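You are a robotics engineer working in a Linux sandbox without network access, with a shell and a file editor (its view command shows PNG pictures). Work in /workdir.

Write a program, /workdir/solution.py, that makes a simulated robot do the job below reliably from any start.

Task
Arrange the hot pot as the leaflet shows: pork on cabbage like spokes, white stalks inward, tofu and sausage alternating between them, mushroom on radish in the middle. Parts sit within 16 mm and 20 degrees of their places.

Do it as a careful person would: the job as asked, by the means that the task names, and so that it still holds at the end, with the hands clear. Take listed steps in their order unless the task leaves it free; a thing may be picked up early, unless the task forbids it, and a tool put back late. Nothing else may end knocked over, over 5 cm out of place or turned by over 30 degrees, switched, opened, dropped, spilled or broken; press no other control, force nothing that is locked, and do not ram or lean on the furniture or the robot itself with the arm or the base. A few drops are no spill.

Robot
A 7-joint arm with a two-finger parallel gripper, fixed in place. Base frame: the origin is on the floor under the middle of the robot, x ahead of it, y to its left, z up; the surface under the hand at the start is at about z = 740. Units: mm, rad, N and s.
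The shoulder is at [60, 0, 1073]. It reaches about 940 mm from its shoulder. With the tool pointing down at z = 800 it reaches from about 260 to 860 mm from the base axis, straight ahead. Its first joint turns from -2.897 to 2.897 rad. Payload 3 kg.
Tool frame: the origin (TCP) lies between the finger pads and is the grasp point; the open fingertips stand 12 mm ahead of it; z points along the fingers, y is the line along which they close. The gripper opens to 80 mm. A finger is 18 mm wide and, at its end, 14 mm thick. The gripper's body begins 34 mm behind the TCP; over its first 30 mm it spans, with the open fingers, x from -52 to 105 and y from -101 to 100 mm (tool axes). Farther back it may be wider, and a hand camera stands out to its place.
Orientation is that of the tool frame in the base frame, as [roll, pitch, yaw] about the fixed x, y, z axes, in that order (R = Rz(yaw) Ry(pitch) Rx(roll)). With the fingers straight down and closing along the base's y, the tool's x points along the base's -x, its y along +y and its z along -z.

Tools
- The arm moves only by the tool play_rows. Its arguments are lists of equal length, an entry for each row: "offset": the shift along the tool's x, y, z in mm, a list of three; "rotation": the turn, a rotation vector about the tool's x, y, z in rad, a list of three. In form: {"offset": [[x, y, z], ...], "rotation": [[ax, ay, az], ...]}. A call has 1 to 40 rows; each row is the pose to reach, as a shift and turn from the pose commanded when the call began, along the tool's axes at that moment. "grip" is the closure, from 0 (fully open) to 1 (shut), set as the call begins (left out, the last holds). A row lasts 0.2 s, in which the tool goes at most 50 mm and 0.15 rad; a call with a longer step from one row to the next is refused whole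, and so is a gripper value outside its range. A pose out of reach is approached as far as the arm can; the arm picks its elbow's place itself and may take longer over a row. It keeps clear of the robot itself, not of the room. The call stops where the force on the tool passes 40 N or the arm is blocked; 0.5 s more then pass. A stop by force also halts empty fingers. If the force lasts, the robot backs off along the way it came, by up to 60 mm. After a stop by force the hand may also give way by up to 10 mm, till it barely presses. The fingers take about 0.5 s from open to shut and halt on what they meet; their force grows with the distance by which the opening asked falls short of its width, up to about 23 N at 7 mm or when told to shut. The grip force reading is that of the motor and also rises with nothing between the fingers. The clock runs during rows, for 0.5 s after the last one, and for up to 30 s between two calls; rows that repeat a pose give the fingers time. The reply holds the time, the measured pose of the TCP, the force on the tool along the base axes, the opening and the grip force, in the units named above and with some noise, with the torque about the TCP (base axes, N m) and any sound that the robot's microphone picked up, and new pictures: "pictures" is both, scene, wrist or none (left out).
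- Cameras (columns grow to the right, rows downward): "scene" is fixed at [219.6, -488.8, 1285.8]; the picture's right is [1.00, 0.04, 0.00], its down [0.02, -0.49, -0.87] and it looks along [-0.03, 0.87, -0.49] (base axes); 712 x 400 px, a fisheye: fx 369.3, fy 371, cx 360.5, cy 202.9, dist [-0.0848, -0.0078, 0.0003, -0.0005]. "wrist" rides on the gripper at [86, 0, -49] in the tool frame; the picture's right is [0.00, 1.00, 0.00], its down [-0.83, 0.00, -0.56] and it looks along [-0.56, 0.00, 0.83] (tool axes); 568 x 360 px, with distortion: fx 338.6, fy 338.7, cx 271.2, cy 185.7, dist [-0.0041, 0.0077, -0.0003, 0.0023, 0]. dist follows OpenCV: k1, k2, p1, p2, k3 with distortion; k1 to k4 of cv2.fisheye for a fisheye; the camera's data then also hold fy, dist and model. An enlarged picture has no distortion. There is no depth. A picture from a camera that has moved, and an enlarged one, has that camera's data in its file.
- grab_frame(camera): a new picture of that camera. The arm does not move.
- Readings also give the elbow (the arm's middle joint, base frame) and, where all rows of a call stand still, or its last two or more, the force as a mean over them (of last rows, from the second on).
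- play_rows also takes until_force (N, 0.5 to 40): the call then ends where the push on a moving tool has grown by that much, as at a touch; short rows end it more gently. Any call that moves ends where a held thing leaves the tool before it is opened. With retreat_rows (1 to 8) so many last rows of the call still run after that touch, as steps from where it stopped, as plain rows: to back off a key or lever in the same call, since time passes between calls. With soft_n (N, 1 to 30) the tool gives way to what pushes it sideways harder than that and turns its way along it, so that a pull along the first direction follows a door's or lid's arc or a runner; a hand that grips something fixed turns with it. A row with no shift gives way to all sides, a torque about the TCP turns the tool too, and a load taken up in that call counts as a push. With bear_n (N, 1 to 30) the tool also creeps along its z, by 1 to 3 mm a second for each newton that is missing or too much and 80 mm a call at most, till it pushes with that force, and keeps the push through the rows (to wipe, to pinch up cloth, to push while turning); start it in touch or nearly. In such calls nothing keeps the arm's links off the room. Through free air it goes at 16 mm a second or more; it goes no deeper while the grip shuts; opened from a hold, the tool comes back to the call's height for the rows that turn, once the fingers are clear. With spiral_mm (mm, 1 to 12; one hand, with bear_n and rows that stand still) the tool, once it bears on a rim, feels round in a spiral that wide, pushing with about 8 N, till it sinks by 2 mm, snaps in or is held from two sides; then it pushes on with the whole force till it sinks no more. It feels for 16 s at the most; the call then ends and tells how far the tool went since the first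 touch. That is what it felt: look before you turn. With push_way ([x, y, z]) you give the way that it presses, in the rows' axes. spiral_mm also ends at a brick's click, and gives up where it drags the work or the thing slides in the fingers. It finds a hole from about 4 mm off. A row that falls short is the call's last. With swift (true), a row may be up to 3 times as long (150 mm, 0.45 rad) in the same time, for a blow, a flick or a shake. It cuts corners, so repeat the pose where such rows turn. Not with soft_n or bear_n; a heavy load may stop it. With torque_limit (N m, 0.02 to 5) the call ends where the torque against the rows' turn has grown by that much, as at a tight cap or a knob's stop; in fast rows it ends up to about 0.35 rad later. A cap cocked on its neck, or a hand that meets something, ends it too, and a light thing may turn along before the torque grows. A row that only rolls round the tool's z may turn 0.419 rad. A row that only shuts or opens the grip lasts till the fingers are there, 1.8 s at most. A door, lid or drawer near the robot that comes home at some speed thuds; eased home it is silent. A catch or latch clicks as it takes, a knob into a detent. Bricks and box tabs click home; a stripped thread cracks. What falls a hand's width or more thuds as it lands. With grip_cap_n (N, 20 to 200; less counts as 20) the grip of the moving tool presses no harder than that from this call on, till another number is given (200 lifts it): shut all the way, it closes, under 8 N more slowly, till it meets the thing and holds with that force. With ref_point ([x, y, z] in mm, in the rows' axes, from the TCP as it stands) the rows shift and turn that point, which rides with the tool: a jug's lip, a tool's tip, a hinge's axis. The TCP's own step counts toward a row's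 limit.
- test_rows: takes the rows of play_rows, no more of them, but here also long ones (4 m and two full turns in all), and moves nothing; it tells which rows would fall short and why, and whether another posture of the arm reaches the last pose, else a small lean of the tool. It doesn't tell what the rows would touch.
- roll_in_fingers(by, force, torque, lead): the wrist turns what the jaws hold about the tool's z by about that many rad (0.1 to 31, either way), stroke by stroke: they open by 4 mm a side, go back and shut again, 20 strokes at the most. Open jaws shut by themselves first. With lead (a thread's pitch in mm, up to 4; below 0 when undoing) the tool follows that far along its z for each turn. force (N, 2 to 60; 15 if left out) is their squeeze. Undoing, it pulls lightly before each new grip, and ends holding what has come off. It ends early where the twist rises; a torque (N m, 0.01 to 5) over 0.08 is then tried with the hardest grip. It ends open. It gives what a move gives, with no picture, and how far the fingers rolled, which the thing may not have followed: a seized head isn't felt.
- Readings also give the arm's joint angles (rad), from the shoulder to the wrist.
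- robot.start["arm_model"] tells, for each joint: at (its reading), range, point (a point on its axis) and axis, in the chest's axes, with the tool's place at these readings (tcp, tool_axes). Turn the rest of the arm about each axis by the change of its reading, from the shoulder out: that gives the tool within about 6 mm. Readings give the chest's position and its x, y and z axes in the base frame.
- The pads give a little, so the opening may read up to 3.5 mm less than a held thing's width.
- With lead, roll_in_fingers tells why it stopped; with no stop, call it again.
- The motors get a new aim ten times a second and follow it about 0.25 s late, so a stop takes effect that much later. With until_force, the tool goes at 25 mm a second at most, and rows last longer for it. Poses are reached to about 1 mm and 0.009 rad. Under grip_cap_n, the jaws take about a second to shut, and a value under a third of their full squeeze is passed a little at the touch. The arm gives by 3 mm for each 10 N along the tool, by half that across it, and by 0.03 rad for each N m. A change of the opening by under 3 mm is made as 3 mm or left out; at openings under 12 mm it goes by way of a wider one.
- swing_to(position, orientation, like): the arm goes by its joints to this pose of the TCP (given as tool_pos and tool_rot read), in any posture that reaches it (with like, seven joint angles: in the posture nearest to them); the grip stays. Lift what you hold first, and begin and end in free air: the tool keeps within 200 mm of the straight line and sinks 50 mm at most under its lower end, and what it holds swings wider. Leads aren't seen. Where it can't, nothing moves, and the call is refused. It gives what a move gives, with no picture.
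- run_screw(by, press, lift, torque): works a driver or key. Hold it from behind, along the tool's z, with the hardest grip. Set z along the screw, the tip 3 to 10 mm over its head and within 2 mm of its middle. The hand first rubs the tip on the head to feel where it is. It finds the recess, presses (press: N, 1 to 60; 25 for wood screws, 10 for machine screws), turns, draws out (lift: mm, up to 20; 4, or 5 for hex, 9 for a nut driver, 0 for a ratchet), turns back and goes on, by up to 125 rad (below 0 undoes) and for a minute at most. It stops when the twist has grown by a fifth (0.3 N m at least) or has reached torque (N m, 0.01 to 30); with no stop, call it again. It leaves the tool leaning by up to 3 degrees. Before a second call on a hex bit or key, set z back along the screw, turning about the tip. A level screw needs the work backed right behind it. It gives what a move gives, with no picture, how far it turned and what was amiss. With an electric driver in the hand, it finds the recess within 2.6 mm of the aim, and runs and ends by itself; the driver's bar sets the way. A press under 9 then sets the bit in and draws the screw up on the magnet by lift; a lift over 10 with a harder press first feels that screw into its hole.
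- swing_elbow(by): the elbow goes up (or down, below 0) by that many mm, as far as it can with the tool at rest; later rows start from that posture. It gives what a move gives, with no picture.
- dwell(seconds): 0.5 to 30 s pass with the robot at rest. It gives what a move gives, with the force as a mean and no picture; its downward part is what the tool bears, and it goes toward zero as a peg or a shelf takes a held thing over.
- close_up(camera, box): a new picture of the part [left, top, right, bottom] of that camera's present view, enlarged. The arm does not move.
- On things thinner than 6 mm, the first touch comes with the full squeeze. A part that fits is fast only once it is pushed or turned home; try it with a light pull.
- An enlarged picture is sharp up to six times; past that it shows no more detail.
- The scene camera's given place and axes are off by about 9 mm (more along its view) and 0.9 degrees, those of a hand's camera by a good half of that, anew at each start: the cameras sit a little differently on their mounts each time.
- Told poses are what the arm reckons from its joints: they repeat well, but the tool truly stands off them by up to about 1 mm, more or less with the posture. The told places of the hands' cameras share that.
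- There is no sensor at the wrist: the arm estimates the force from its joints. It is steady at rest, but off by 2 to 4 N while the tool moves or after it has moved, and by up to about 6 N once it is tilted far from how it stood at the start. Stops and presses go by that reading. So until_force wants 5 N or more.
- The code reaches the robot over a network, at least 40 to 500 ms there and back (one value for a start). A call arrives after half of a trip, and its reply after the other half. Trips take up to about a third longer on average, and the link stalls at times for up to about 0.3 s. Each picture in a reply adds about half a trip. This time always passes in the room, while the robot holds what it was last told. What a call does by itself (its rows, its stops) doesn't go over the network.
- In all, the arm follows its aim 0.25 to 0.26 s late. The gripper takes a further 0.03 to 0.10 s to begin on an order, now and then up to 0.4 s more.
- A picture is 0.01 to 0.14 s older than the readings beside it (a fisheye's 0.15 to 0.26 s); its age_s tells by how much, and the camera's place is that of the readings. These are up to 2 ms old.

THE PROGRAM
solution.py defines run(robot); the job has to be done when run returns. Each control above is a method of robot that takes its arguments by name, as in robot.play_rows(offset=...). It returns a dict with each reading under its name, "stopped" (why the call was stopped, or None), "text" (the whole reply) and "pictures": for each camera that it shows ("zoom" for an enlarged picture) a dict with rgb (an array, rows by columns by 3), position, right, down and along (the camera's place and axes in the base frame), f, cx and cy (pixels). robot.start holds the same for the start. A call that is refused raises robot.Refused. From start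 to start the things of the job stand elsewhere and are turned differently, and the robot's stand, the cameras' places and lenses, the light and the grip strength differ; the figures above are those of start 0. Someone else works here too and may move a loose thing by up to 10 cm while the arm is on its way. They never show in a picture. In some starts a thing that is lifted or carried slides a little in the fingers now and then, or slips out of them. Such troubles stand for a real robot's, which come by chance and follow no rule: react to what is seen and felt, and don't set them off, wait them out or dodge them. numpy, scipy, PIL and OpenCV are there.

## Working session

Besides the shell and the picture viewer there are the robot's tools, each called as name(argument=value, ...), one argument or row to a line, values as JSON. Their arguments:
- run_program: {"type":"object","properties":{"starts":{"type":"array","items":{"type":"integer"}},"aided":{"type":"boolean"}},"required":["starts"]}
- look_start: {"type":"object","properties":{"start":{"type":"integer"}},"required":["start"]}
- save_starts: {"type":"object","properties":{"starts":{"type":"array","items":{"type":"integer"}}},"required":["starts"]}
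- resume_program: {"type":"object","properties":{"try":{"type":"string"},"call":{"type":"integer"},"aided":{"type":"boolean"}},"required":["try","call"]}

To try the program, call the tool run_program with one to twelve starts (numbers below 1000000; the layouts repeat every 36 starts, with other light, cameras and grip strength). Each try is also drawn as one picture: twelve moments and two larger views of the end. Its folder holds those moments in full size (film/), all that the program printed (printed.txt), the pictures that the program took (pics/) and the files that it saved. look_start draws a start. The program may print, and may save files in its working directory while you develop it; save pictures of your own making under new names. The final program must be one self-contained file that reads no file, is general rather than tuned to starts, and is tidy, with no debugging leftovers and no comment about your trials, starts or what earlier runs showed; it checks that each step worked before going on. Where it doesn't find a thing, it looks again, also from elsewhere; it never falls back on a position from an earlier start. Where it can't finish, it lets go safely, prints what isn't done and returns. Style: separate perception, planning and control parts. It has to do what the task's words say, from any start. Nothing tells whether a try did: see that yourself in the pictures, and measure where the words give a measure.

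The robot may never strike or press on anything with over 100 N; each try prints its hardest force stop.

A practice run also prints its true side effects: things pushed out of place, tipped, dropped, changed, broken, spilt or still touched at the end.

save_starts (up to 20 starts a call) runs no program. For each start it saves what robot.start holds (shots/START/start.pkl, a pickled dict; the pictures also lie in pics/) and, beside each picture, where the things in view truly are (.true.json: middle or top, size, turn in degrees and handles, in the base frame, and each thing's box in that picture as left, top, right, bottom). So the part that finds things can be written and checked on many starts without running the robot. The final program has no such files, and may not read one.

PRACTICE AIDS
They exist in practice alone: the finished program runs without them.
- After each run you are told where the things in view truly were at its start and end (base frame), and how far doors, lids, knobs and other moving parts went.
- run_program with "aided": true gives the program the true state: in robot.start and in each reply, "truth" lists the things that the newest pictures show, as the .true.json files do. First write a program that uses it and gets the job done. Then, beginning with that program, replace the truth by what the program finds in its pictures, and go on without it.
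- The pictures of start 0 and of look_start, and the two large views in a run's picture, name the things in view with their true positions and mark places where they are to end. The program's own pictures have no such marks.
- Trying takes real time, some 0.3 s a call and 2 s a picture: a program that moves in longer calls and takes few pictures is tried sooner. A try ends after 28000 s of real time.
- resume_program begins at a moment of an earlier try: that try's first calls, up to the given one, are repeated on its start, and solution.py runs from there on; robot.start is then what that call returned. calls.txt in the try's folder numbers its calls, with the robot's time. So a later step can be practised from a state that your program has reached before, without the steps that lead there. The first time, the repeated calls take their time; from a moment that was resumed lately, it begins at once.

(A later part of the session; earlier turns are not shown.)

```bash
cd /workdir; cat src/g_job.py
```

```text
# ======================================================================================================
# The job
# ======================================================================================================

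MOST_STEPS = 300
MOST_TRIES = 20
MOST_SEARCHES = 10
MOST_SURVEYS = 8
HIGH_Z = 1080.0
TROUBLES = (Setback, ValueError, IndexError, cv2.error)  # the last three come of pictures that show too little


class Cook:
    """Fills the leaflet's places in its order. Every step starts from what was last seen, so mishaps are mended."""

    def __init__(self, robot):
        self.arm = Arm(robot)
        self.scene = self.finder = self.planner = None
        self.needs_survey, self.needs_check = True, True
        self.surveys = self.searches = 0
        self.tries = Counter()

    # -------------------------------------------------------------------------------------------- looking

    def view_from_above(self, point, distance, yaw, slant):
        """A view from so high up that nothing on the counter is in the way."""
        self.arm.follow([viewpoint(np.asarray(point, float), distance, yaw, slant)], 80, slack=60)
        return self.arm.view()

    def find_pot(self):
        """The pot's middle and four views of it from all round."""
        ahead = azimuth(self.arm.pose[:3, 3])
        for bearing in ahead + np.array([0, -0.5, -1.0, 0.5, -1.5, 1.0]):
            point = SHOULDER * (1, 1, 0) + (500 * np.cos(bearing), 500 * np.sin(bearing), 765)
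            centre = spot_pot(self.view_from_above(point, 480, bearing, 0.49))
            if centre is not None:
                centre = spot_pot(self.view_from_above((*centre, 770), 430, azimuth(centre), 0.18))
            if centre is not None:
                return centre, [self.view_from_above((*centre, 770), 435, azimuth(centre) + yaw, slant)
                                for yaw, slant in ((-1.3, 0.52), (0, 0.18), (1.5, 0.52), (3.1, 0.26))]
        raise Setback("the pot is not to be seen")

    def survey(self):
        """Finds the pot, the camera's true place on the hand, the furniture and the food."""
        self.surveys += 1
        if self.scene:
            self.stand_back()
        self.arm.follow([raised(self.arm.pose, HIGH_Z + 40)], 80)
        centre, pot_views = self.find_pot()
        counter = self.scene.counter if self.scene else pot_pose(pot_views, Palette(pot_views), centre)
        others = [self.view_from_above(apply(counter, [(x, y, 15)])[0], 430, heading(counter) + np.pi / 2, slant)
                  for x, y, slant in ((350, -90, 0.26), (350, 100, 0.52), (0, 200, 0.52),
                                      (-350, 100, 0.52), (-350, -90, 0.26))]
        calibration = calibrate(pot_views, others, centre)
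        if calibration is None:
            raise Setback("the views of the pot do not agree")
        self.arm.mount, centre = calibration
        views = pot_views + others
        for view in views:
            view.correct(self.arm.mount)
            view.mask_fingers()
        palette = Palette(views)
        for view in views:
            palette.classify(view)
        pot = pot_pose(pot_views, palette, centre)
        self.scene = self.scene or Scene(pot, find_borders(views, pot))
        self.scene.move_pot(pot)
        self.finder, self.planner = Finder(self.scene, palette), Planner(self.scene)
        self.finder.find_furniture(views)
        self.finder.discover(views, self.scene.counter[:3, 3], (640, 400))
        self.needs_survey = False

    def route(self, start, goal, points, pieces, before=(), after=(), loaded=False):
        """A clear route that the arm can follow, with what comes before and after it, or None."""
        routes = itertools.islice(self.planner.routes(start, goal, points, pieces, loaded), 2 + loaded)
        return next((route for route in routes if self.arm.can_follow([*before, *route, *after])), None)

    def stand_back(self):
        """Takes the hand high above the pot, and the elbow up."""
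        self.arm.rise()
        middle = self.scene.pot[:3, 3]
        goal = pose_of([*middle[:2], HIGH_Z], spin(azimuth(middle) + WRIST_MIDDLE) @ DOWN)
        route = self.route(self.arm.pose, goal, hand_points(80), self.scene.pieces)
        self.arm.follow(route or [raised(self.arm.pose, HIGH_Z), goal], 80, slack=60)
        if self.arm.elbow_sags:
            self.arm.lift_elbow()

    def watch_pot(self, view):
        if self.surveys < MOST_SURVEYS and self.finder.pot_has_moved(view):
            self.needs_survey = True
            raise Setback("the pot has moved")

    def watch_pieces(self, view, around, pieces):
        for piece in pieces:
            if apart(piece.centre, around) < 90 and piece.alarms < 2 and self.finder.has_moved(piece, view):
                piece.alarms += 1
                self.scene.doubt(piece)
                raise Setback(f"a piece of {piece.kind.name} has moved")

    def look(self, point, distance, reach, wanted=None):
        """Looks at a point from two sides and takes in what is around it."""
        views = []
        for _ in range(2):
            hands = self.planner.viewpoints(point, distance, self.arm.pose, views, wanted)[:24]
            routes = (self.route(self.arm.pose, hand, hand_points(80), self.scene.pieces) for hand in hands)
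            route = next((route for route in routes if route), None)
            if route is None:
                self.stand_back()
                raise Setback("there is no place to look from")
            self.arm.follow(route, 80)
            views.append(self.arm.view())
            self.watch_pot(views[-1])
        self.finder.update(views, point, reach, wanted)
        return views

    def inspect(self, piece):
        return self.look(piece.centre, 220, 80, piece)

    def search(self):
        """Looks for missing pieces where one was last seen, and then all over the counter."""
        self.searches += 1
        start = self.scene.pot[:3, 3] if self.scene.lost_at is None else self.scene.lost_at
        start = np.array([*start[:2], TABLE_Z + 15])
        points = apply(self.scene.counter, list(itertools.product((-450, -240, 0, 240, 450), (-100, 100), [15])))
        for point in [start, *sorted(points, key=lambda point: apart(point, start))]:
            if self.scene.incomplete:
                self.look(point, 330, 170)
        self.scene.lost_at = None
        self.needs_survey = self.scene.incomplete or self.searches % 3 == 0

    # ------------------------------------------------------------------------------------------- carrying

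    def choose(self, piece, goal):
        """The best move that the arm can make all through, with the route to its beginning, or None."""
        self.planner.refused = []
        others, start = self.scene.besides(piece), self.arm.pose
        for move in itertools.islice(self.planner.moves(piece, goal), 25):
            if not self.planner.finish(piece.kind, move, goal, others):
                continue
            route = self.route(start, move.hover, hand_points(80), self.scene.pieces, after=[move.pick, move.hover])
            if route is None:
                self.planner.refused.append(move.pick)
            elif self.route(move.hover, raised(move.put, CARRY_Z), move.loaded(piece.kind), others,
                            route, [move.put], loaded=True):
                return move, route
            else:
                self.planner.refused.append(move.put)
        return None

    def check_load(self, piece, move):
        """Makes sure that a piece is in the fingers and notes how it lies there. Returns the view without it."""
        view = self.arm.view()
        grasp = self.finder.in_hand(piece.kind, view, move.grasp)
        if grasp is None and not self.arm.squeezes:
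            self.let_go(piece, move)
            raise Setback(f"the {piece.kind.name} has slipped out")
        if grasp is not None:
            move.grasp = grasp
        view.mask(apply(view.tool @ np.linalg.inv(move.grasp), piece.kind.solid.corners), 10)
        return view

    def take(self, piece, move):
        self.arm.descend(move.pick, move.way_out, slack=4)
        for grip in move.grips:
            self.arm.set_fingers(grip)
            if self.arm.squeezes:
                return
            self.arm.set_fingers(move.release)
        self.scene.doubt(piece)
        raise Setback(f"the fingers closed on no {piece.kind.name}")

    def bring(self, piece, move, goal):
        """Lifts a piece that is held and brings it down to its goal."""
        others, planned = self.scene.besides(piece), move.grasp
        check = functools.partial(self.check_load, piece, move)
        self.arm.rise(check)
        if not self.arm.squeezes:
            check()
        route = self.route(self.arm.pose, raised(move.put, CARRY_Z), move.loaded(piece.kind), others,
                           after=[move.put], loaded=True)
        if route is None:
            raise Setback(f"there is no way on with the {piece.kind.name}")
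        self.arm.follow(route, check=check)
        view = check()
        self.watch_pot(view)
        self.watch_pieces(view, move.put[:3, 3], others)
        if move.grasp is not planned:
            if not (self.planner.finish(piece.kind, move, goal, others)
                    and self.arm.can_follow([raised(move.put, CARRY_Z), move.put])):
                raise Setback(f"the {piece.kind.name} has slid too far in the fingers")
            self.arm.follow([raised(move.put, CARRY_Z)], check=check)
        self.arm.descend(move.put, UP, slack=7, check=check)

    def bring_back(self, piece, move):
        """Brings a piece that is held back down to where it lay."""
        check = functools.partial(self.check_load, piece, move)
        self.arm.rise(check)
        move.pick = shifted(piece.pose @ move.grasp, UP)
        routes = self.planner.routes(self.arm.pose, move.hover, move.loaded(piece.kind), self.scene.besides(piece), True)
        self.arm.follow(next(routes, [move.hover]), check=check)
        self.arm.descend(move.pick, move.way_out, slack=np.inf, check=check)

    def let_go(self, piece, move):
        if self.arm.asked < move.release:
            self.arm.set_fingers(move.release)
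            piece.pose = self.scene.lowered(piece, self.arm.pose @ np.linalg.inv(move.grasp))
            self.scene.doubt(piece)

    def carry(self, piece, goal, views):
        """Takes a piece to a goal, after a last look from just above it. Tells whether there was a way to try."""
        choice = self.choose(piece, goal)
        if choice is None:
            return False
        move, route = choice
        self.arm.follow(route, move.opening)
        view = self.arm.view()
        self.watch_pieces(view, piece.centre, self.scene.pieces)
        shift = self.finder.refine(piece, [*views, view])
        move.pick = shifted(move.pick, shift * (np.linalg.norm(shift) < 4))
        try:
            self.take(piece, move)
            self.bring(piece, move, goal)
            piece.setbacks = piece.times_stuck = 0
        except TROUBLES:
            piece.setbacks += 1
            if self.arm.asked < move.release:
                self.bring_back(piece, move)
            raise
        finally:
            self.let_go(piece, move)
            self.arm.rise()
        return True

    def set_aside(self, piece, views):
        """Lays a piece upright on a free spot or, if it is on its side and that can't be done, as it lies."""
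        ways = (True, False) if piece.tilt > 1 and not piece.on_edge else (True,)
        done = any(self.carry(piece, self.planner.goal_aside(piece, upright), views) for upright in ways)
        piece.times_aside += done
        return done

    def draw(self, piece, shift):
        """Draws a piece along with the fingertips on its top. Tells whether there was a way to try."""
        for hand in itertools.islice(self.planner.presses(piece, shift), 3):
            route = self.route(self.arm.pose, raised(hand, CARRY_Z), hand_points(80), self.scene.pieces,
                               after=[hand, shifted(hand, shift)])
            if route:
                piece.times_drawn += 1
                self.scene.doubt(piece)
                try:
                    self.arm.follow(route, 0)
                    piece.pose = shifted(piece.pose, self.arm.drag(hand, shift))
                finally:
                    self.arm.rise()
                return True
        return False

    # ------------------------------------------------------------------------------------------- deciding

    def occupant(self, place):
        """The piece that sits rightly at a place, or None. What has been hard to mend may use more of the margin."""
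        if place is None or place.base and not self.occupant(place.base):
            return None
        limits = (11, 0.2) if self.tries[place] < 4 else (14.5, 0.31)
        pose = place.pose(self.scene.pot)
        return next((piece for piece in self.scene.pieces
                     if piece.kind is place.kind and np.less(misplacement(piece, pose), limits).all()), None)

    def spare(self, kind):
        settled = [self.occupant(place) for place in PLACES]
        return [piece for piece in self.scene.pieces if piece.kind is kind and piece not in settled]

    def next_place(self):
        return next((place for place in PLACES if not self.occupant(place) and self.tries[place] < MOST_TRIES
                     and self.spare(place.kind) and (not place.base or self.occupant(place.base))), None)

    def intruder(self, place, piece):
        """The other piece that most likely leaves the fingers no room at a place, or None."""
        homes = {self.occupant(home): home.pose(self.scene.pot) for home in PLACES}
        misses = {other: misplacement(other, homes[other])[0] if other in homes else np.inf
                  for other in self.scene.besides(piece) if apart(other.centre, place.pose(self.scene.pot)[:3, 3]) < 75}
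        return max((other for other in misses if misses[other] > 6), key=misses.get, default=None)

    def stuck(self):
        """A piece that is being worked free in the pot, or None. What was taken out for its sake has to wait."""
        return next((piece for piece in self.scene.pieces if 0 < piece.times_stuck < MOST_TRIES
                     and self.scene.in_pot(piece) and piece in self.spare(piece.kind)), None)

    def take_away(self, piece):
        """Sets a piece aside after a close look. Tells whether it is gone or there was a way to try."""
        views = self.inspect(piece)
        return piece not in self.scene.pieces or self.set_aside(piece, views)

    def loosen(self, piece):
        """Helps a piece that can't be taken: draws it along, takes a neighbour away, or else draws a neighbour."""
        piece.setbacks += 1
        piece.times_stuck += 1
        remedies = self.planner.remedies(piece)
        own = [shift for mover, shift in remedies if mover is piece and piece.times_stuck % 3]
        near = [other for other in sorted(self.scene.besides(piece), key=piece.gap_to)
                if piece.gap_to(other) < 45 and not self.scene.lying_on(other)]
        if not (any(self.draw(piece, shift) for shift in own[:10]) or any(map(self.take_away, near))
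                or any(self.draw(*remedy) for remedy in remedies[:20])):
            piece.times_stuck += 3

    def clear_away(self, piece):
        piece = (self.scene.lying_on(piece) + [piece])[0]
        if not self.take_away(piece):
            self.loosen(piece)

    def fill(self, place):
        """Does the next thing that helps to fill a place."""
        self.tries[place] += 1
        pose, base = place.pose(self.scene.pot), self.occupant(place.base)
        piece = min(self.spare(place.kind), key=lambda piece: (
            apart(piece.centre, pose[:3, 3]) + 300 * (piece.setbacks + piece.tilt) - 500 * self.scene.in_pot(piece)))
        in_the_way = self.scene.lying_on(piece) + [
            other for other in self.scene.besides(piece) if other is not base
            and place.kind.solid.distance(pose, apply(other.pose, other.kind.solid.middles) - 4 * UP).min() < 2]
        if in_the_way:
            return self.clear_away(in_the_way[0])
        views = self.inspect(piece)
        if piece not in self.scene.pieces or self.occupant(place):
            return
        if self.carry(piece, self.planner.goal_at(place, base), views):
            return
        intruder = self.intruder(place, piece)
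        if not piece.setbacks:
            piece.setbacks += 1
            self.stand_back()
        elif intruder and piece.times_aside > (piece.tilt > 1):
            piece.times_aside = 0
            self.clear_away(intruder)
        elif not self.set_aside(piece, views):
            self.loosen(piece)

    def step(self):
        """Does what is due next. Tells whether there was anything."""
        if self.needs_survey and self.surveys < MOST_SURVEYS:
            self.survey()
        elif self.scene is None:
            return False
        elif self.arm.elbow_sags:
            self.stand_back()
        elif self.scene.doubted:
            piece = self.scene.doubted.pop()
            if piece in self.scene.pieces:
                self.inspect(piece)
        elif (self.scene.incomplete and self.searches < MOST_SEARCHES
              and (self.scene.lost_at is not None or not self.next_place())):
            self.search()
        elif self.stuck():
            self.clear_away(self.stuck())
        elif self.next_place():
            self.needs_check = True
            self.fill(self.next_place())
        elif self.needs_check:
            self.look(self.scene.pot[:3, 3] + 25 * UP, 340, 140)
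            self.needs_check = False
        else:
            return False
        return True


def run(robot):
    cook = Cook(robot)
    for _ in range(MOST_STEPS):
        try:
            if not cook.step():
                break
        except TROUBLES as trouble:
            print(f"Trying again: {trouble}.")
    if cook.scene is None:
        print("Not done: nothing was arranged, because the pot was not found.")
        return
    with contextlib.suppress(*TROUBLES):
        cook.stand_back()
    undone = [str(place) for place in PLACES if not cook.occupant(place)]
    print("Not done: " + ", ".join(undone) + "." if undone else "The hot pot is arranged.")
```

```bash
cd /workdir; sed -n 60,215p src/b_view.py; sed -n 1,15p src/c_scene.py
```

```text
    def covered_by(self, corners, margin=0):
        """The mask of the pixels that a convex body with these corners covers."""
        depth = (corners - self.eye) @ self.camera[:3, 2] - 10
        cuts = [a + (b - a) * da / (da - db) for a, da in zip(corners, depth) if da > 0
                for b, db in zip(corners, depth) if db <= 0]
        mask = np.zeros_like(self.valid)
        if (depth > 0).any():
            outline = cv2.convexHull(self.project(np.vstack([corners[depth > 0], *cuts])).round().astype(np.int32))
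            cv2.fillConvexPoly(mask, outline, 1)
            if margin:
                cv2.polylines(mask, [outline], True, 1, 2 * margin)
        return mask > 0

    def mask(self, corners, margin):
        self.valid[self.covered_by(corners, margin)] = 0

    def mask_fingers(self):
        for side, part in itertools.product((1, -1), FINGER_PARTS):
            self.mask(apply(self.tool, (part + (0, self.gap / 2, 0)) * (1, side, 1)), 3)


class Palette:
    """Tells materials apart. Colours are taken against the counter's wood, which evens out light and camera."""

    def __init__(self, views):
        pixels = np.vstack([blur(v.rgb, 1)[::4, ::4].reshape(-1, 3) for v in views]).astype(float) + 1
        green = pixels[:, 1]
        red, blue = np.log(pixels[:, 0] / green), np.log(pixels[:, 2] / green)
        wood = (green > 90) & (-0.6 < blue) & (blue < -0.1) & (-0.08 < red) & (red < 0.35)
        usual = np.median(blue[wood & (green > 150) & (green < 215)])
        wood &= (usual - 0.15 < blue) & (blue < usual + 0.06 + 0.003 * np.maximum(green - 200, 0))
        self.level = np.median(green[wood])
        bins = [(level, wood & (abs(green - level) <= 4)) for level in range(100, 256, 8)]
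        levels, reds, blues = np.array([(level, np.median(red[members]), np.median(blue[members]))
                                        for level, members in bins if members.sum() > 60]).T
        scale = np.arange(256.0)
        unclipped = levels * np.exp(reds) < 250
        self.red = scale * np.exp(np.interp(scale, levels[unclipped], reds[unclipped]))
        self.blue = scale * np.exp(np.interp(scale, levels, blues))
        self.unit = np.maximum(scale - self.blue, 8) + 4

    def features(self, rgb):
        green = rgb[..., 1].round().astype(int)
        return ((rgb[..., 0] - np.minimum(self.red[green], 255)) / self.unit[green],
                (rgb[..., 2] - self.blue[green]) / self.unit[green])

    def classify(self, view):
        """Stores in the view how likely each pixel is of each material."""
        rgb = blur(view.rgb.astype(np.float32), 0.7)
        green = rgb[..., 1].round().astype(np.uint8)
        brightness = np.log((np.arange(256) + 4) / self.level)
        glare = 1 + ramp(np.arange(256), 235, 255)
        view.shares = {}
        for name, shades in COLOURS.items():
            view.shares[name] = 0
            for (red, blue, light), spread in shades:
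                red_spread, blue_spread = (np.hypot(s * self.unit * glare, 1.5) for s in spread[:2])
                tables = [np.minimum(self.red + red * self.unit, 255), 1 / red_spread,
                          np.minimum(self.blue + blue * self.unit, 255), 1 / blue_spread,
                          ((brightness - light) / spread[2]) ** 2]
                red_mean, red_gain, blue_mean, blue_gain, miss = (cv2.LUT(green, np.float32(t)) for t in tables)
                miss += ((rgb[..., 0] - red_mean) * red_gain) ** 2 + ((rgb[..., 2] - blue_mean) * blue_gain) ** 2
                view.shares[name] += np.float32(1 / len(shades) / np.prod(spread)) / (1 + miss / 8) ** 5.5
        view.backdrop = sum(view.shares[name] for name in SURFACES) + 0.02
        view.clutter = sum(view.shares[kind.name] for kind in KINDS)


def likeness(view, name):
    """For each pixel, the chance that it shows this material and not what is usually around it."""
    own = view.shares[name]
    rest = view.backdrop - own + view.clutter if name in SURFACES else view.backdrop + 0.25 * (view.clutter - own)
    return own / (own + rest)


class Patch:
    """The part of a view around one thing, seen head on and prepared for scoring outlines of that thing."""

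    def __init__(self, view, chance, valid, centre, reach, grain=0.6):
        along = (centre - view.eye) / np.linalg.norm(centre - view.eye)
        right = np.cross(view.camera[:3, 1], along)
        right /= np.linalg.norm(right)
        self.axes = np.column_stack([right, np.cross(along, right), along])
        self.eye, self.half, self.grain = view.eye, int(reach / grain), grain
        self.focal = np.linalg.norm(centre - view.eye) / grain
        lens = np.array([[self.focal, 0, self.half], [0, self.focal, self.half], [0, 0, 1]])
        to_view = view.lens @ view.camera[:3, :3].T @ self.axes @ np.linalg.inv(lens)

        def warp(image, border=cv2.BORDER_REPLICATE):
            return cv2.warpPerspective(image, to_view, (2 * self.half + 1,) * 2,
                                       flags=cv2.INTER_LINEAR | cv2.WARP_INVERSE_MAP, borderMode=border)

        valid = warp(valid.astype(np.float32), cv2.BORDER_CONSTANT)
        valid[[0, -1]] = valid[:, [0, -1]] = 0
        seen = cv2.erode(valid, np.ones((7, 7)), borderValue=0)
        self.chance = warp(chance)
        inward = sum(np.dstack(gradient(blur(self.chance * valid, s) / (blur(valid, s) + 1e-3))) * s * 2.5 * share
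                     for s, share in ((1.7, 0.35), (4, 0.35), (9, 0.3)))
        logs = np.log(blur(warp(view.rgb).astype(np.float32), 1.2) + 25)
        gx, gy = gradient(np.dstack([logs[..., 1], 2 * (logs[..., 0] - logs[..., 1]), 2 * (logs[..., 2] - logs[..., 1])]))
        energy = (gx ** 2 + gy ** 2).sum(axis=2)
        scale = 1 / np.sqrt((energy + 1e-5) * (2 * blur(energy, 4) + 4e-4))
        across = np.dstack([(gx ** 2 - gy ** 2).sum(axis=2) * scale, 2 * (gx * gy).sum(axis=2) * scale])
        self.field = np.dstack([inward, across, np.ones_like(seen)]) * seen[..., None]
        self.grey = np.dstack([blur(logs[..., 1], 1.2), np.ones_like(seen)]) * seen[..., None]

    def pixels(self, flat):
        index = np.clip(flat * self.focal + self.half + 0.5, 0, 2 * self.half).astype(int)
        return index[..., 1], index[..., 0]

    def pattern(self, solid, poses):
        """For each pose, the pattern on the body's top, with no mean and a length of 1 if it is distinct."""
        points = (apply(poses, solid.top) - self.eye) @ self.axes
        grey, seen = np.moveaxis(self.grey[self.pixels(points[..., :2] / points[..., 2:])], -1, 0)
        grey = grey - seen * (grey.sum(axis=1) / (seen.sum(axis=1) + 1e-6))[:, None]
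        shown = ramp(-poses[:, :3, 2] @ self.axes[:, 2], 0.1, 0.3)
        return grey * (shown / np.sqrt((grey ** 2).sum(axis=1) + 0.04 ** 2 * len(solid.top)))[:, None]

    def match(self, solid, poses):
        """For each pose: how well the picture bears out the body's outline, and the share of it that is in view."""
        rotations = self.axes.T @ poses[:, :3, :3]
        centres = (poses[:, :3, 3] - self.eye) @ self.axes
        eyes = -np.einsum("nij,ni->nj", rotations, centres)
        facing = eyes @ solid.planes[:, :3].T + solid.planes[:, 3] > 0
        first, second = facing[:, solid.sides[:, 0]], facing[:, solid.sides[:, 1]]
        which, edge = np.nonzero((first != second) | (first & solid.sharp))
        outline = (first != second)[which, edge]
        points = np.einsum("mij,mj->mi", rotations[which], solid.middles[edge]) + centres[which]
        spans = np.einsum("mij,mj->mi", rotations[which], solid.spans[edge])
        flat = points[:, :2] / points[:, 2:]
        tangent = (spans[:, :2] - flat * spans[:, 2:]) / points[:, 2:]
        length = np.linalg.norm(tangent, axis=1) + 1e-12
        nx, ny = tangent[:, 1] / length, -tangent[:, 0] / length
        inside = (centres[:, :2] / centres[:, 2:])[which] - flat
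        sign = np.sign(nx * inside[:, 0] + ny * inside[:, 1]) * outline
        values = self.field[self.pixels(flat)]
        colour = sign * (values[:, 0] * nx + values[:, 1] * ny)
        edges = (values[:, 2] * (nx * nx - ny * ny) + values[:, 3] * 2 * nx * ny) * np.where(outline, 0.35, 0.25)
        girth = np.bincount(which, length * outline, len(poses)) + 1e-9
        return (np.bincount(which, (colour + edges) * length, len(poses)) / girth,
                np.bincount(which, values[:, 4] * length * outline, len(poses)) / girth)


def evolve(score, population, rounds, rng):
    """Differential evolution. Returns the best member and its score."""
    scores = score(population)
    for _ in range(rounds):
        count = len(population)
        leaders = population[np.argsort(-scores)[rng.integers(max(count // 6, 1), size=count)]]
        a, b = population[rng.integers(count, size=(2, count))]
        trial = population + rng.uniform(0.3, 0.9, (count, 1)) * (leaders - population + a - b)
        trial = np.where(rng.random(trial.shape) < 0.85, trial, population)
        trial_scores = score(trial)
        better = trial_scores > scores
        population[better], scores[better] = trial[better], trial_scores[better]
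    return population[scores.argmax()], scores.max()


ON_SIDE = turn([np.pi / 2, 0, 0])


@dataclass(eq=False)
class Piece:
    kind: Kind
    pose: np.ndarray
    quality: float = 0.0
    seen_closely: bool = False
    setbacks: int = 0
    alarms: int = 0
    times_aside: int = 0
    times_drawn: int = 0
```

```bash
cd /workdir; cat dev/wrap.py; cat dev/rl.py; cat dev/v.py; grep -n -i "mushroom" runs/023_start51/log.txt | cut -c1-200 | head -50
```

```text
# ---- development logging
import pickle as _pk, sys as _sys, time as _time, traceback as _tb
_LOG = open('log.txt', 'w', buffering=1); _V = []; _ST = {}
def _l(*a): print('%6.1f' % _ST['cook'].arm.reading['time_s'] if 'cook' in _ST else '', *a, file=_LOG)
np.set_printoptions(suppress=True, precision=1, linewidth=200)
def _p(p): return '%s(%.0f,%.0f,%.0f y%.0f t%.0f q%.2f)' % (p.kind.name[:3], *p.centre, np.degrees(heading(p.pose)), np.degrees(p.tilt), p.quality)
def _hook(cls, name, after, before=None):
    f = getattr(cls, name)
    def g(self, *a, **k):
        b = before(self, *a, **k) if before else None
        try: r = f(self, *a, **k)
        except Setback as e:
            if not getattr(e, 'told', 0): e.told = 1; _l('SETBACK', name, e)
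            raise
        except Exception as e:
            if not getattr(e, 'told', 0): e.told = 1; _l('ERROR', _tb.format_exc())
            raise
        after(self, r, b, *a, **k); return r
    setattr(cls, name, g)
def _snap():
    S = _ST['cook'].scene
    return None if S is None else [(p.kind.name, p.pose.copy(), p.quality, p.seen_closely) for p in S.pieces]
class _Spy:
    def __init__(s, r): s._r = r
    def __getattr__(s, n):
        f = getattr(s._r, n)
        if n in ('start', 'Refused'): return f
        def g(**k):
            _ST['calls'] = _ST.get('calls', 0) + 1
            r = f(**k); _ST['reply'] = r
            if n == 'test_rows' and 'would fall short' in r: _l('  test_rows no:', str(r['would fall short'])[:200])
            if n in ('play_rows', 'swing_to') and r['stopped']: _l('  STOPPED', r['stopped'], r['ft_force'])
            if n in ('play_rows', 'swing_to') and 'sound' in r['text']: _l('  SOUND', [x for x in r['text'].split('\n') if 'sound' in x])
            if n == 'swing_to': _l('  elbow', r['joint angles'])
            return r
        return g
def _view(self, v, b):
    r = _ST['reply']; v.n = len(_V)
    _V.append(dict(pic={k: x for k, x in r['pictures']['wrist'].items() if k != 'rgb'}, jpg=cv2.imencode('.png', r['pictures']['wrist']['rgb'])[1], tool=v.tool, gap=v.gap, truth=r.get('truth'), pieces=_snap(), by=_sys._getframe(2).f_code.co_name, call=_ST['calls'], move=_ST.get('move')))
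_hook(Arm, 'view', _view)
_hook(Arm, 'set_fingers', lambda s, r, b, w: _l('  fingers %.1f -> %.1f %.1fN' % (w, s.reading['finger_gap'], s.reading['gripper_force'])))
_hook(Arm, 'descend', lambda s, r, b, p, *a, **k: _l('  down', (s.pose - p)[:3, 3], 'F', s.reading['ft_force'], 'grip', s.reading['finger_gap'], s.reading['gripper_force'], 'q3 %.1f' % s.reading['joint angles'][2]))
_hook(Arm, 'follow', lambda *a, **k: None)
def _upd(s, r, b, views, around, reach, wanted=None):
    out = []
    for p in s.scene.pieces:
        if p not in b: out.append('+' + _p(p))
        elif p is wanted or np.linalg.norm(p.centre - b[p][:3, 3]) > 3 or angle_between(p.pose[:3, 2], b[p][:3, 2]) > .2: out.append(('*' if p is wanted else '~') + _p(p) + 'd%.0f' % np.linalg.norm(p.centre - b[p][:3, 3]))
    out += ['-' + _p(p) for p in b if p not in s.scene.pieces]
    _l('  look', [v.n for v in views], *out)
_hook(Finder, 'update', _upd, lambda s, *a, **k: {p: p.pose.copy() for p in s.scene.pieces})
_hook(Finder, 'refine', lambda s, r, b, p, vs: np.linalg.norm(r) > 2 and _l('  refine', vs[-1].n, r))
_hook(Finder, 'in_hand', lambda s, r, b, k, v, g: r is g or _l('  IN HAND', v.n, None if r is None else (np.linalg.inv(r) - np.linalg.inv(g))[:3, 3], _ST['cook'].arm.reading['gripper_force']))
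_hook(Cook, 'survey', lambda s, r, b: _l('bearings', s.arm.mount[:3], s.arm.mount[3:] * 57.3, s.scene.pot[:2, 3], round(np.degrees(heading(s.scene.pot)), 1), *map(_p, s.scene.pieces)))
_hook(Cook, 'fill', lambda *a: None, lambda s, place: _l('FILL', place, 'try', s.tries[place], 'call', _ST['calls'], 'cpu %.0f' % _time.process_time()))
_hook(Cook, 'search', lambda *a: None, lambda s: _l('SEARCH', [k.name for k in KINDS if s.scene.lacking(k)]))
def _ch(s, r, b, p, goal):
    if r is None: return _l('  no move', _p(p), 'play', goal.play, goal.tilt)
    m = r[0]; _ST['move'] = (p.kind.name, m.grasp.copy(), m.put.copy()); T = m.put @ np.linalg.inv(m.grasp)
    _l('  move' + ' ASIDE' * (goal.play == 10), 'g', m.grasp[:3, 3], 'op %.0f lean %.0f/%.0f tw %.1f/%.1f' % (m.opening, np.degrees(np.linalg.norm(lean_of(m.pick))), np.degrees(np.linalg.norm(lean_of(m.put))), twist_of(m.pick), twist_of(m.put)), 'to', T[:3, 3], 'r %.0f' % apart(m.pick[:3, 3], SHOULDER))
_hook(Cook, 'choose', _ch)
for _n in ('take', 'bring', 'look', 'watch_pot', 'watch_pieces', 'check_load', 'step'): _hook(Cook, _n, lambda *a, **k: None)
_init = Cook.__init__
def _i(s, robot): _init(s, robot); _ST['cook'] = s
Cook.__init__ = _i
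_run = run
def run(robot):
    try: _run(_Spy(robot))
    except Exception: _tb.print_exc(); _l(_tb.format_exc())
    c = _ST['cook']; S = c.scene
    if S is not None:
        _l('END cpu %.0f' % _time.process_time(), *map(_p, S.pieces))
        _pk.dump(dict(views=_V, mount=c.arm.mount, palette=c.finder.palette.__dict__, scene={k: x for k, x in S.__dict__.items() if k not in ('pieces', 'doubted')}, end=_snap()), open('log.pkl', 'wb'))
    else: _pk.dump(dict(views=_V), open('log.pkl', 'wb'))
_hook(Cook, 'bring_back', lambda *a: None, lambda *a: _l('  BRING BACK'))
_hook(Cook, 'take_away', lambda *a: None, lambda s, p, *a: _l('  CLEAR', _p(p)))
def _pr(s, r, b, p, sh): _l('  drag', sh, r, (s.pose - p)[:3, 3], 'F', s.reading['ft_force'])
_hook(Arm, 'drag', _pr)
_hook(Cook, 'draw', lambda s, r, b, p, sh: _l('  DRAW', r, b, sh), lambda s, p, sh: _p(p))
_hook(Cook, 'loosen', lambda *a: None, lambda s, p: _l('  LOOSEN', _p(p), p.times_stuck))
from lib import *
K={k.name:k for k in KINDS}
class Run:
    def __init__(s,d):
        d=sorted(glob.glob('/workdir/runs/'+d))[-1];s.d=d;s.D=D=pickle.load(open(d+'/log.pkl','rb'));s.L=D['views']
        s.P=Palette.__new__(Palette);s.P.__dict__=D['palette'];s.S=Scene(D['scene']['pot'],{});s.S.__dict__.update(D['scene']);s.F=Finder(s.S,s.P)
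    def view(s,n):
        l=s.L[n];v=View(dict(l['pic'],rgb=cv2.imdecode(l['jpg'],1)),l['tool'],l['gap']);v.correct(s.D['mount']);v.mask_fingers();return v
    def at(s,n):
        s.S.pieces=[Piece(K[k],T.copy(),q,c) for k,T,q,c in (s.L[n]['pieces'] or [] if n<len(s.L) else s.D['end'])];return s.S.pieces
    def drawn(s,n,m=None):
        v=s.view(n);im=v.rgb.copy()
        for p in s.at(n if m is None else m): draw(im,v,p.kind.solid,p.pose)
        cv2.putText(im,str(n),(5,20),0,.6,(0,0,255),2);return im
from rl import *
ims=[]
for a in sys.argv[1:]:
    d,ns=a.split(':');R=Run(d)
    for n in eval('['+ns+']'): ims.append(R.drawn(n,min(n+1,len(R.L))))
sheet(ims,3 if len(ims)>4 else 2)
110: 683.9 FILL mushroom in the middle try 0 call 385 cpu 180
117: 709.8 SETBACK take the fingers closed on no mushroom
119: 717.9 FILL mushroom in the middle try 1 call 407 cpu 187
155: 905.0 FILL mushroom in the middle try 2 call 521 cpu 226
161: 932.9 SETBACK take the fingers closed on no mushroom
163: 940.5 FILL mushroom in the middle try 3 call 542 cpu 241
```

```bash
cd /workdir; sed -n 108,175p runs/023_start51/log.txt | cut -c1-220; grep -v "^ *[0-9.]* *\(look\|down\|move\|FILL\)" runs/023_start51/log.txt | head -30 | cut -c1-150
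```

```text
 675.3   fingers 37.7 -> 37.8 0.0N
 683.9   look [87, 88] *tof(619,361,758 y74 t0 q0.71)d3
 683.9 FILL mushroom in the middle try 0 call 385 cpu 180
 696.1   look [89, 90] *mus(308,684,764 y13 t9 q0.79)d1
 696.1   move g [0.  0.  5.8] op 60 lean 9/0 tw 0.8/0.3 to [516.1 385.2 774.2] r 728
 706.8   down [-0.5  0.   0.1] F [0.5, -1.3, 1.9] grip 60.1 0.1 q3 0.8
 706.8   STOPPED stopped in row 1: the held thing left the tool; the commanded pose is now the measured one [1.5, -0.8, 1.9]
 708.9   fingers 37.3 -> 36.9 0.5N
 709.8   fingers 50.5 -> 50.8 0.1N
 709.8 SETBACK take the fingers closed on no mushroom
 717.9   look [92, 93] *mus(309,687,761 y14 t0 q0.65)d4
 717.9 FILL mushroom in the middle try 1 call 407 cpu 187
 726.3   look [94, 95] *mus(308,686,761 y12 t0 q0.64)d1
 726.3   move g [0.  0.  5.8] op 60 lean 0/0 tw -1.8/-1.7 to [516.1 385.2 774.2] r 730
 741.5   down [-0.6 -0.  -0.2] F [1.3, -1.3, 2.6] grip 59.8 0.1 q3 0.3
 742.4   fingers 37.3 -> 37.5 3.4N
 752.6   down [-0.   0.3 -1.1] F [0.9, 0.4, 2.5] grip 37.5 2.8 q3 0.2
 753.6   fingers 50.5 -> 50.5 0.0N
 761.6   look [98, 99] *mus(518,388,773 y-32 t0 q0.53)d3
 761.6 FILL pork at 180 degrees try 0 call 434 cpu 200
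 775.5   look [100, 101] *por(659,163,758 y123 t0 q0.94)d1
 775.5   move g [0. 2. 9.] op 77 lean 0/1 tw -0.5/-0.8 to [456.3 441.4 769.7] r 619
 790.5   down [0.7 0.3 0.3] F [1.1, -0.4, 0.9] grip 76.6 0.0 q3 0.2
 790.5   STOPPED stopped in row 1: the held thing left the tool; the commanded pose is now the measured one [0.9, -0.3, 0.8]
 792.7   fingers 57.0 -> 57.0 0.9N
 802.5   down [-0.2 -0.1 -0.2] F [0.4, 0.6, 1.7] grip 57.0 1.5 q3 0.3
 803.4   fingers 67.9 -> 67.9 0.1N
 810.9   look [104, 105] *por(455,440,770 y136 t1 q0.92)d2
 810.9 FILL pork at 120 degrees try 0 call 462 cpu 211
 822.4   look [106, 107] *por(639,48,760 y47 t3 q0.89)d2
 822.4   move g [0. 2. 9.] op 77 lean 3/1 tw 1.5/1.3 to [535.2 465.4 769.7] r 580
 835.0   down [ 0.4  1.  -0.3] F [1.0, 0.6, 0.6] grip 76.9 0.2 q3 0.4
 835.0   STOPPED stopped in row 1: the held thing left the tool; the commanded pose is now the measured one [1.4, 1.7, 0.8]
 837.2   fingers 57.0 -> 57.0 2.4N
 842.6   IN HAND 109 [0.  0.6 4.3] 1.1
 848.0   down [-0.3 -0.4  0. ] F [0.4, 0.5, 2.2] grip 57.0 1.2 q3 0.6
 849.0   fingers 67.9 -> 67.9 0.0N
 856.4   look [110, 111] *por(537,465,770 y75 t2 q0.85)d2 ~mus(513,386,773 y-35 t0 q0.60)d5
 856.4 FILL pork at 240 degrees try 0 call 492 cpu 218
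 867.9   look [112, 113] *por(758,63,758 y50 t0 q0.83)d0
 867.9   move g [0. 0. 9.] op 77 lean 0/0 tw -1.6/0.3 to [435.6 361.8 769. ] r 701
 883.2   down [-0.2 -0.5  0.7] F [1.7, 2.3, 0.3] grip 76.9 0.1 q3 -0.1
 883.2   STOPPED stopped in row 1: the held thing left the tool; the commanded pose is now the measured one [0.3, 1.1, 0.1]
 885.0   fingers 57.0 -> 55.8 1.7N
 896.6   down [-0.1  0.6  0. ] F [-0.3, 0.8, 1.0] grip 55.8 2.3 q3 0.3
 897.6   fingers 67.9 -> 67.6 0.2N
 905.0   look [116, 117] *por(436,364,768 y-163 t0 q0.88)d2 ~mus(516,387,776 y-103 t12 q0.64)d4
 905.0 FILL mushroom in the middle try 2 call 521 cpu 226
 914.5   look [118, 119] *mus(515,387,777 y17 t19 q0.64)d1
 914.5   move g [-1.7 -4.3  7.4] op 60 lean 9/14 tw 0.0/-1.0 to [516.1 385.2 774.6] r 597
 930.5   down [ 0.1 -0.2  0.4] F [2.1, 0.0, 1.6] grip 59.8 0.1 q3 0.4
 931.9   fingers 37.3 -> 37.8 0.0N
 932.9   fingers 50.5 -> 50.8 0.1N
 932.9 SETBACK take the fingers closed on no mushroom
 940.5   look [121, 122] *mus(515,382,776 y97 t20 q0.73)d6
 940.5 FILL mushroom in the middle try 3 call 542 cpu 241
 951.8   look [123, 124] *mus(515,381,777 y152 t20 q0.73)d1
 951.8   move g [0.  0.  5.7] op 60 lean 20/0 tw 2.1/-1.4 to [516.1 385.2 774.2] r 595
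 971.3   down [ 0.3 -0.6 -0.2] F [0.6, 0.6, -0.2] grip 59.8 0.1 q3 0.7
 971.3   STOPPED stopped in row 1: the held thing left the tool; the commanded pose is now the measured one [1.1, 0.8, 1.2]
 973.5   fingers 37.3 -> 37.2 0.8N
 975.6   IN HAND 126 [ 0.3  0.  -4.4] 0.8
 993.8   down [ 0.4 -0.1 -0.6] F [2.6, 1.1, 2.6] grip 36.9 0.0 q3 0.5
 994.8   fingers 50.5 -> 51.1 0.1N
1002.4   look [128, 129] *mus(518,389,773 y93 t0 q0.51)d5
1002.4 FILL pork at 60 degrees try 0 call 575 cpu 256
1012.4   look [130, 131] *por(900,138,758 y134 t25 q0.77)d16
1012.4   no move por(900,138,758 y134 t25 q0.77) play 7.5 0.2
  43.4 bearings [ 2.4 -0.2 -8.5] [-0.1  0.1  0.2] [516.5 384.7] -43.8 cab(63,568,756 y17 t16 q1.01) cab(343,570,760 y52 t0 q1.00) cab(189,512,760 y42 
  97.9   fingers 51.5 -> 53.6 14.6N
 110.9   fingers 62.5 -> 62.6 0.0N
 143.2   fingers 34.5 -> 36.3 11.8N
 154.4   fingers 48.5 -> 48.0 0.1N
 192.5   fingers 34.5 -> 36.6 16.9N
 200.4   IN HAND 26 [-1.4 -0.3 -4.3] 17.1
 207.7   fingers 48.5 -> 48.7 0.1N
 241.4   fingers 34.5 -> 36.3 13.1N
 253.7   fingers 48.5 -> 48.4 0.0N
 288.5   fingers 34.5 -> 36.6 18.2N
 302.9   fingers 48.5 -> 48.7 0.0N
 339.8   fingers 34.5 -> 36.0 12.2N
 345.9   IN HAND 44 [-4.1 -1.   2.4] 11.3
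 352.8   fingers 48.5 -> 49.0 0.1N
 384.6   fingers 35.6 -> 37.2 14.0N
 391.8   IN HAND 50 [-3.  -1.8  3.9] 14.0
 398.7   fingers 48.5 -> 48.4 0.1N
 436.8   fingers 29.3 -> 31.0 13.6N
 449.1   fingers 38.9 -> 39.1 0.1N
 479.5   fingers 29.3 -> 31.0 12.3N
 490.9   fingers 38.9 -> 38.8 0.1N
 522.7   fingers 29.3 -> 31.3 18.5N
 534.8   fingers 38.9 -> 39.4 0.0N
 567.5   fingers 29.0 -> 31.6 22.5N
 579.3   fingers 37.7 -> 37.5 0.2N
 613.0   fingers 29.0 -> 31.6 23.2N
 624.2   fingers 37.7 -> 37.5 0.1N
 659.2   fingers 29.0 -> 30.7 14.5N
 669.8   IN HAND 86 None 15.0
```

```bash
cd /workdir; for d in runs/023_*; do echo "== $d"; awk '/FILL mushroom/{f=1} /FILL pork/{f=0} f' $d/log.txt | grep "fingers\|STOPPED\|down\|move\|IN HAND" | cut -c1-110; grep "fingers 29.0" $d/log.txt | head -2; done; cat dev/x_grip3.py
```

```text
== runs/023_start39
 889.7   move g [0.  0.  5.8] op 60 lean 0/0 tw -1.0/-1.6 to [451.7 -89.8 774.2] r 573
 903.4   down [-0.2 -0.4  0.2] F [-0.2, 0.6, 2.3] grip 60.0 0.1 q3 -0.1
 904.5   fingers 37.3 -> 39.9 7.1N
 915.2   down [0.  0.5 0. ] F [-0.9, -1.3, 1.9] grip 39.9 7.2 q3 -0.4
 916.3   fingers 50.5 -> 50.9 0.0N
 675.7   fingers 29.0 -> 32.3 10.2N
 729.2   fingers 29.0 -> 32.7 10.3N
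== runs/023_start42
1169.8   move g [0.  0.  5.8] op 60 lean 0/0 tw 0.3/-1.8 to [ 450.2 -242.1  774.2] r 512
1182.1   down [ 0.5 -0.5  0.3] F [-2.1, 0.9, -1.0] grip 60.1 0.0 q3 0.3
1183.7   fingers 37.3 -> 39.3 9.5N
1197.7   down [-0.3 -0.   0.7] F [0.2, 1.6, 1.8] grip 39.6 9.3 q3 -0.3
1198.8   fingers 50.5 -> 50.5 0.0N
 916.3   fingers 29.0 -> 32.0 12.3N
 963.1   fingers 29.0 -> 31.4 8.1N
== runs/023_start43
 993.2   move g [0.  0.  5.8] op 60 lean 10/0 tw 0.1/-0.0 to [518.9 327.2 774.2] r 737
1004.4   down [-0.1  0.1  0.1] F [-0.4, 0.3, 1.0] grip 59.8 0.0 q3 -0.1
1005.9   fingers 37.3 -> 39.2 13.4N
1015.6   down [ 0.2 -0.1  1.9] F [-1.9, 1.1, 6.0] grip 39.2 12.8 q3 -0.3
1017.0   fingers 50.5 -> 50.0 0.1N
 659.6   fingers 29.0 -> 31.8 17.1N
 704.7   fingers 29.0 -> 32.2 17.5N
== runs/023_start49
 708.5   move g [0.  0.  5.8] op 60 lean 9/0 tw 0.2/-1.0 to [526.3 252.6 774.2] r 657
 721.1   down [0.4 0.3 0.5] F [0.7, -0.4, 1.3] grip 60.0 0.0 q3 0.3
 722.1   fingers 37.3 -> 40.0 8.1N
 732.9   down [0.2 0.4 1.6] F [0.3, -0.8, 4.3] grip 39.8 7.3 q3 -0.1
 733.9   fingers 50.5 -> 50.8 0.1N
 577.3   fingers 29.0 -> 32.2 11.0N
 628.5   fingers 29.0 -> 31.5 6.1N
== runs/023_start50
 775.0   move g [0.  0.  5.8] op 60 lean 0/0 tw -1.1/-1.7 to [452.  249.5 774.2] r 649
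 788.7   down [-0.6 -0.1  0.1] F [0.0, -0.4, 0.0] grip 59.5 0.1 q3 0.0
 790.3   fingers 37.3 -> 39.4 13.0N
 800.9   down [ 0.   0.1 -0.6] F [0.8, -1.3, 1.0] grip 39.4 13.6 q3 -0.2
 802.0   fingers 50.5 -> 50.4 0.0N
 644.5   fingers 29.0 -> 31.7 11.4N
 690.5   fingers 29.0 -> 31.9 14.4N
== runs/023_start51
 696.1   move g [0.  0.  5.8] op 60 lean 9/0 tw 0.8/0.3 to [516.1 385.2 774.2] r 728
 706.8   down [-0.5  0.   0.1] F [0.5, -1.3, 1.9] grip 60.1 0.1 q3 0.8
 706.8   STOPPED stopped in row 1: the held thing left the tool; the commanded pose is now the measured one [1
 708.9   fingers 37.3 -> 36.9 0.5N
 709.8   fingers 50.5 -> 50.8 0.1N
 709.8 SETBACK take the fingers closed on no mushroom
 726.3   move g [0.  0.  5.8] op 60 lean 0/0 tw -1.8/-1.7 to [516.1 385.2 774.2] r 730
 741.5   down [-0.6 -0.  -0.2] F [1.3, -1.3, 2.6] grip 59.8 0.1 q3 0.3
 742.4   fingers 37.3 -> 37.5 3.4N
 752.6   down [-0.   0.3 -1.1] F [0.9, 0.4, 2.5] grip 37.5 2.8 q3 0.2
 753.6   fingers 50.5 -> 50.5 0.0N
 914.5   move g [-1.7 -4.3  7.4] op 60 lean 9/14 tw 0.0/-1.0 to [516.1 385.2 774.6] r 597
 930.5   down [ 0.1 -0.2  0.4] F [2.1, 0.0, 1.6] grip 59.8 0.1 q3 0.4
 931.9   fingers 37.3 -> 37.8 0.0N
 932.9   fingers 50.5 -> 50.8 0.1N
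 932.9 SETBACK take the fingers closed on no mushroom
 951.8   move g [0.  0.  5.7] op 60 lean 20/0 tw 2.1/-1.4 to [516.1 385.2 774.2] r 595
 971.3   down [ 0.3 -0.6 -0.2] F [0.6, 0.6, -0.2] grip 59.8 0.1 q3 0.7
 971.3   STOPPED stopped in row 1: the held thing left the tool; the commanded pose is now the measured one [1
 973.5   fingers 37.3 -> 37.2 0.8N
 975.6   IN HAND 126 [ 0.3  0.  -4.4] 0.8
 993.8   down [ 0.4 -0.1 -0.6] F [2.6, 1.1, 2.6] grip 36.9 0.0 q3 0.5
 994.8   fingers 50.5 -> 51.1 0.1N
 567.5   fingers 29.0 -> 31.6 22.5N
 613.0   fingers 29.0 -> 31.6 23.2N
== runs/023_start52
 798.2   move g [0.  0.  5.8] op 60 lean 0/0 tw -0.9/-1.8 to [ 450.8 -243.2  774.2] r 500
 810.9   down [-0.1 -0.2  0.1] F [-0.9, -0.1, 2.1] grip 60.0 0.0 q3 -0.3
 812.0   fingers 37.3 -> 40.0 6.6N
 822.9   down [0.  0.6 0.2] F [-0.4, -0.2, 2.1] grip 40.0 6.9 q3 -0.7
 823.7   fingers 50.5 -> 51.0 0.1N
 653.3   fingers 29.0 -> 32.8 9.5N
 700.3   fingers 29.0 -> 32.5 8.7N
== runs/023_start53
 754.7   move g [0.  0.  5.8] op 60 lean 10/0 tw 0.5/-1.7 to [468.5 281.8 774.2] r 699
 767.3   down [ 0.1  0.2 -0.5] F [-0.8, 1.1, 1.8] grip 59.6 0.0 q3 0.4
 768.3   fingers 37.3 -> 40.0 9.8N
 782.0   down [0.1 0.1 1.1] F [-0.4, 0.3, 2.6] grip 40.0 10.3 q3 -0.2
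 783.0   fingers 50.5 -> 50.0 0.1N
 629.3   fingers 29.0 -> 32.0 11.7N
 677.6   fingers 29.0 -> 32.4 11.1N
== runs/023_start54
 917.5   move g [0.  0.  5.8] op 60 lean 0/0 tw 0.8/-1.8 to [383.5 325.2 774.2] r 671
 931.5   down [-0.5 -0.5  0.2] F [1.1, -0.5, -0.3] grip 59.8 0.0 q3 0.2
 932.8   fingers 37.3 -> 39.9 11.5N
 948.5   down [-0.5  0.1  0.3] F [1.1, 0.4, 0.4] grip 39.9 12.0 q3 -0.4
 949.6   fingers 50.5 -> 50.9 0.2N
 757.8   fingers 29.0 -> 31.9 13.3N
 818.9   fingers 29.0 -> 31.8 11.6N
== runs/023_start55
1923.6   move g [0.  0.  5.8] op 60 lean 10/0 tw 0.0/-1.7 to [469.1 348.9 774.2] r 724
1937.8   down [-0.2 -0.2  0. ] F [0.4, -0.5, -0.8] grip 59.9 0.0 q3 -0.2
1938.8   fingers 37.3 -> 39.8 7.6N
1951.7   down [-0.   0.6  0.6] F [0.1, -0.5, 2.3] grip 39.8 7.4 q3 -0.8
1952.7   fingers 50.5 -> 50.6 0.0N
1747.4   fingers 29.0 -> 32.2 10.4N
1807.7   fingers 29.0 -> 32.4 10.9N
== runs/023_start56
 832.5   move g [0.  0.  5.8] op 60 lean 8/0 tw -0.0/-1.3 to [459.1 396.5 774.2] r 751
 851.5   down [ 0.6 -0.4  0.6] F [0.3, 0.2, -1.2] grip 60.0 0.0 q3 0.5
 853.2   fingers 37.3 -> 38.5 13.8N
 866.6   down [0.3 0.2 1.7] F [0.8, -0.4, 4.2] grip 38.8 11.4 q3 0.1
 868.0   fingers 50.5 -> 50.8 0.0N
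 679.1   fingers 29.0 -> 31.8 21.9N
 736.2   fingers 29.0 -> 32.0 22.8N
== runs/023_start57
 822.1   move g [0.  0.  5.7] op 60 lean 8/0 tw -1.7/-0.4 to [337.9 413.5 774.2] r 784
 834.3   down [ 0.8  0.2 -0.4] F [0.0, -0.6, -0.6] grip 60.0 0.0 q3 -0.4
 836.0   fingers 37.3 -> 39.2 12.1N
 842.3   IN HAND 99 [ 1.4 -0.3 -4.1] 12.6
 849.3   down [-0.1  0.4  1.3] F [-0.2, -1.1, 0.9] grip 39.2 12.4 q3 -0.1
 850.5   fingers 50.5 -> 50.4 0.0N
 647.5   fingers 29.0 -> 31.6 19.0N
 729.8   fingers 29.0 -> 32.0 19.9N

def _run(robot):
    cook = Cook(robot); cook.survey(); S = cook.scene; A = cook.arm; rg = np.random.default_rng(1)
    def rd():
        r = A.reading; return '%s%.1f:%.1f' % ('!' * bool(r['stopped']), r['finger_gap'], r['gripper_force'])
    def go(g, n):
        A.stand(grip=1 - g / 80); out = [rd()]
        for _ in range(n): A.stand(); out.append(rd())
        _l('TEST mush s [%s]' % g, *out); A.stand(grip=1 - 60 / 80)
    piece = next(p for p in S.pieces if p.kind is MUSHROOM); cook.inspect(piece)
    move = next(cook.planner.moves(piece, Goal(shifted(piece.pose, UP * .5)[None], 7.5, .2, np.eye(3))))
    A.follow(cook.route(A.pose, move.hover, hand_points(80), S.pieces, after=[move.pick]), move.opening); A.descend(move.pick, move.way_out, 4)
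    if abs(S.pot[1, 3] - 421) < 20:
        for g in (41.5, 41.5, 41): go(g, 1)
        for k in (1, 2):
            A.follow([move.pick @ pose_of(rotation=spin(np.sign(twist_of(move.pick)) * k * np.pi / 4))], step=5)
            for g in (41, 41): go(g, 1)
    else:
        go(37.5, 20)
        for _ in range(5): go(37.5, 2)
    A.rise(); A.view(); cook.stand_back()
```

```bash
cd /workdir; ls runs/023_start51; cat runs/023_start51/printed.txt; grep -n "" runs/023_start51/calls.txt | sed -n 395,404p | cut -c1-400
```

```text
calls.txt
film
film.png
log.pkl
log.txt
pics
printed.txt
solution.py
Trying again: the fingers closed on no mushroom.
Trying again: the fingers closed on no mushroom.
The hot pot is arranged.
395:395 701.9 s play_rows
396:396 704.7 s play_rows
397:397 706.8 s play_rows
398:398 708.1 s play_rows
399:399 708.9 s play_rows
400:400 709.8 s play_rows
401:401 711.4 s play_rows
402:402 711.5 s test_rows
403:403 712.9 s play_rows
404:404 713.6 s play_rows
```

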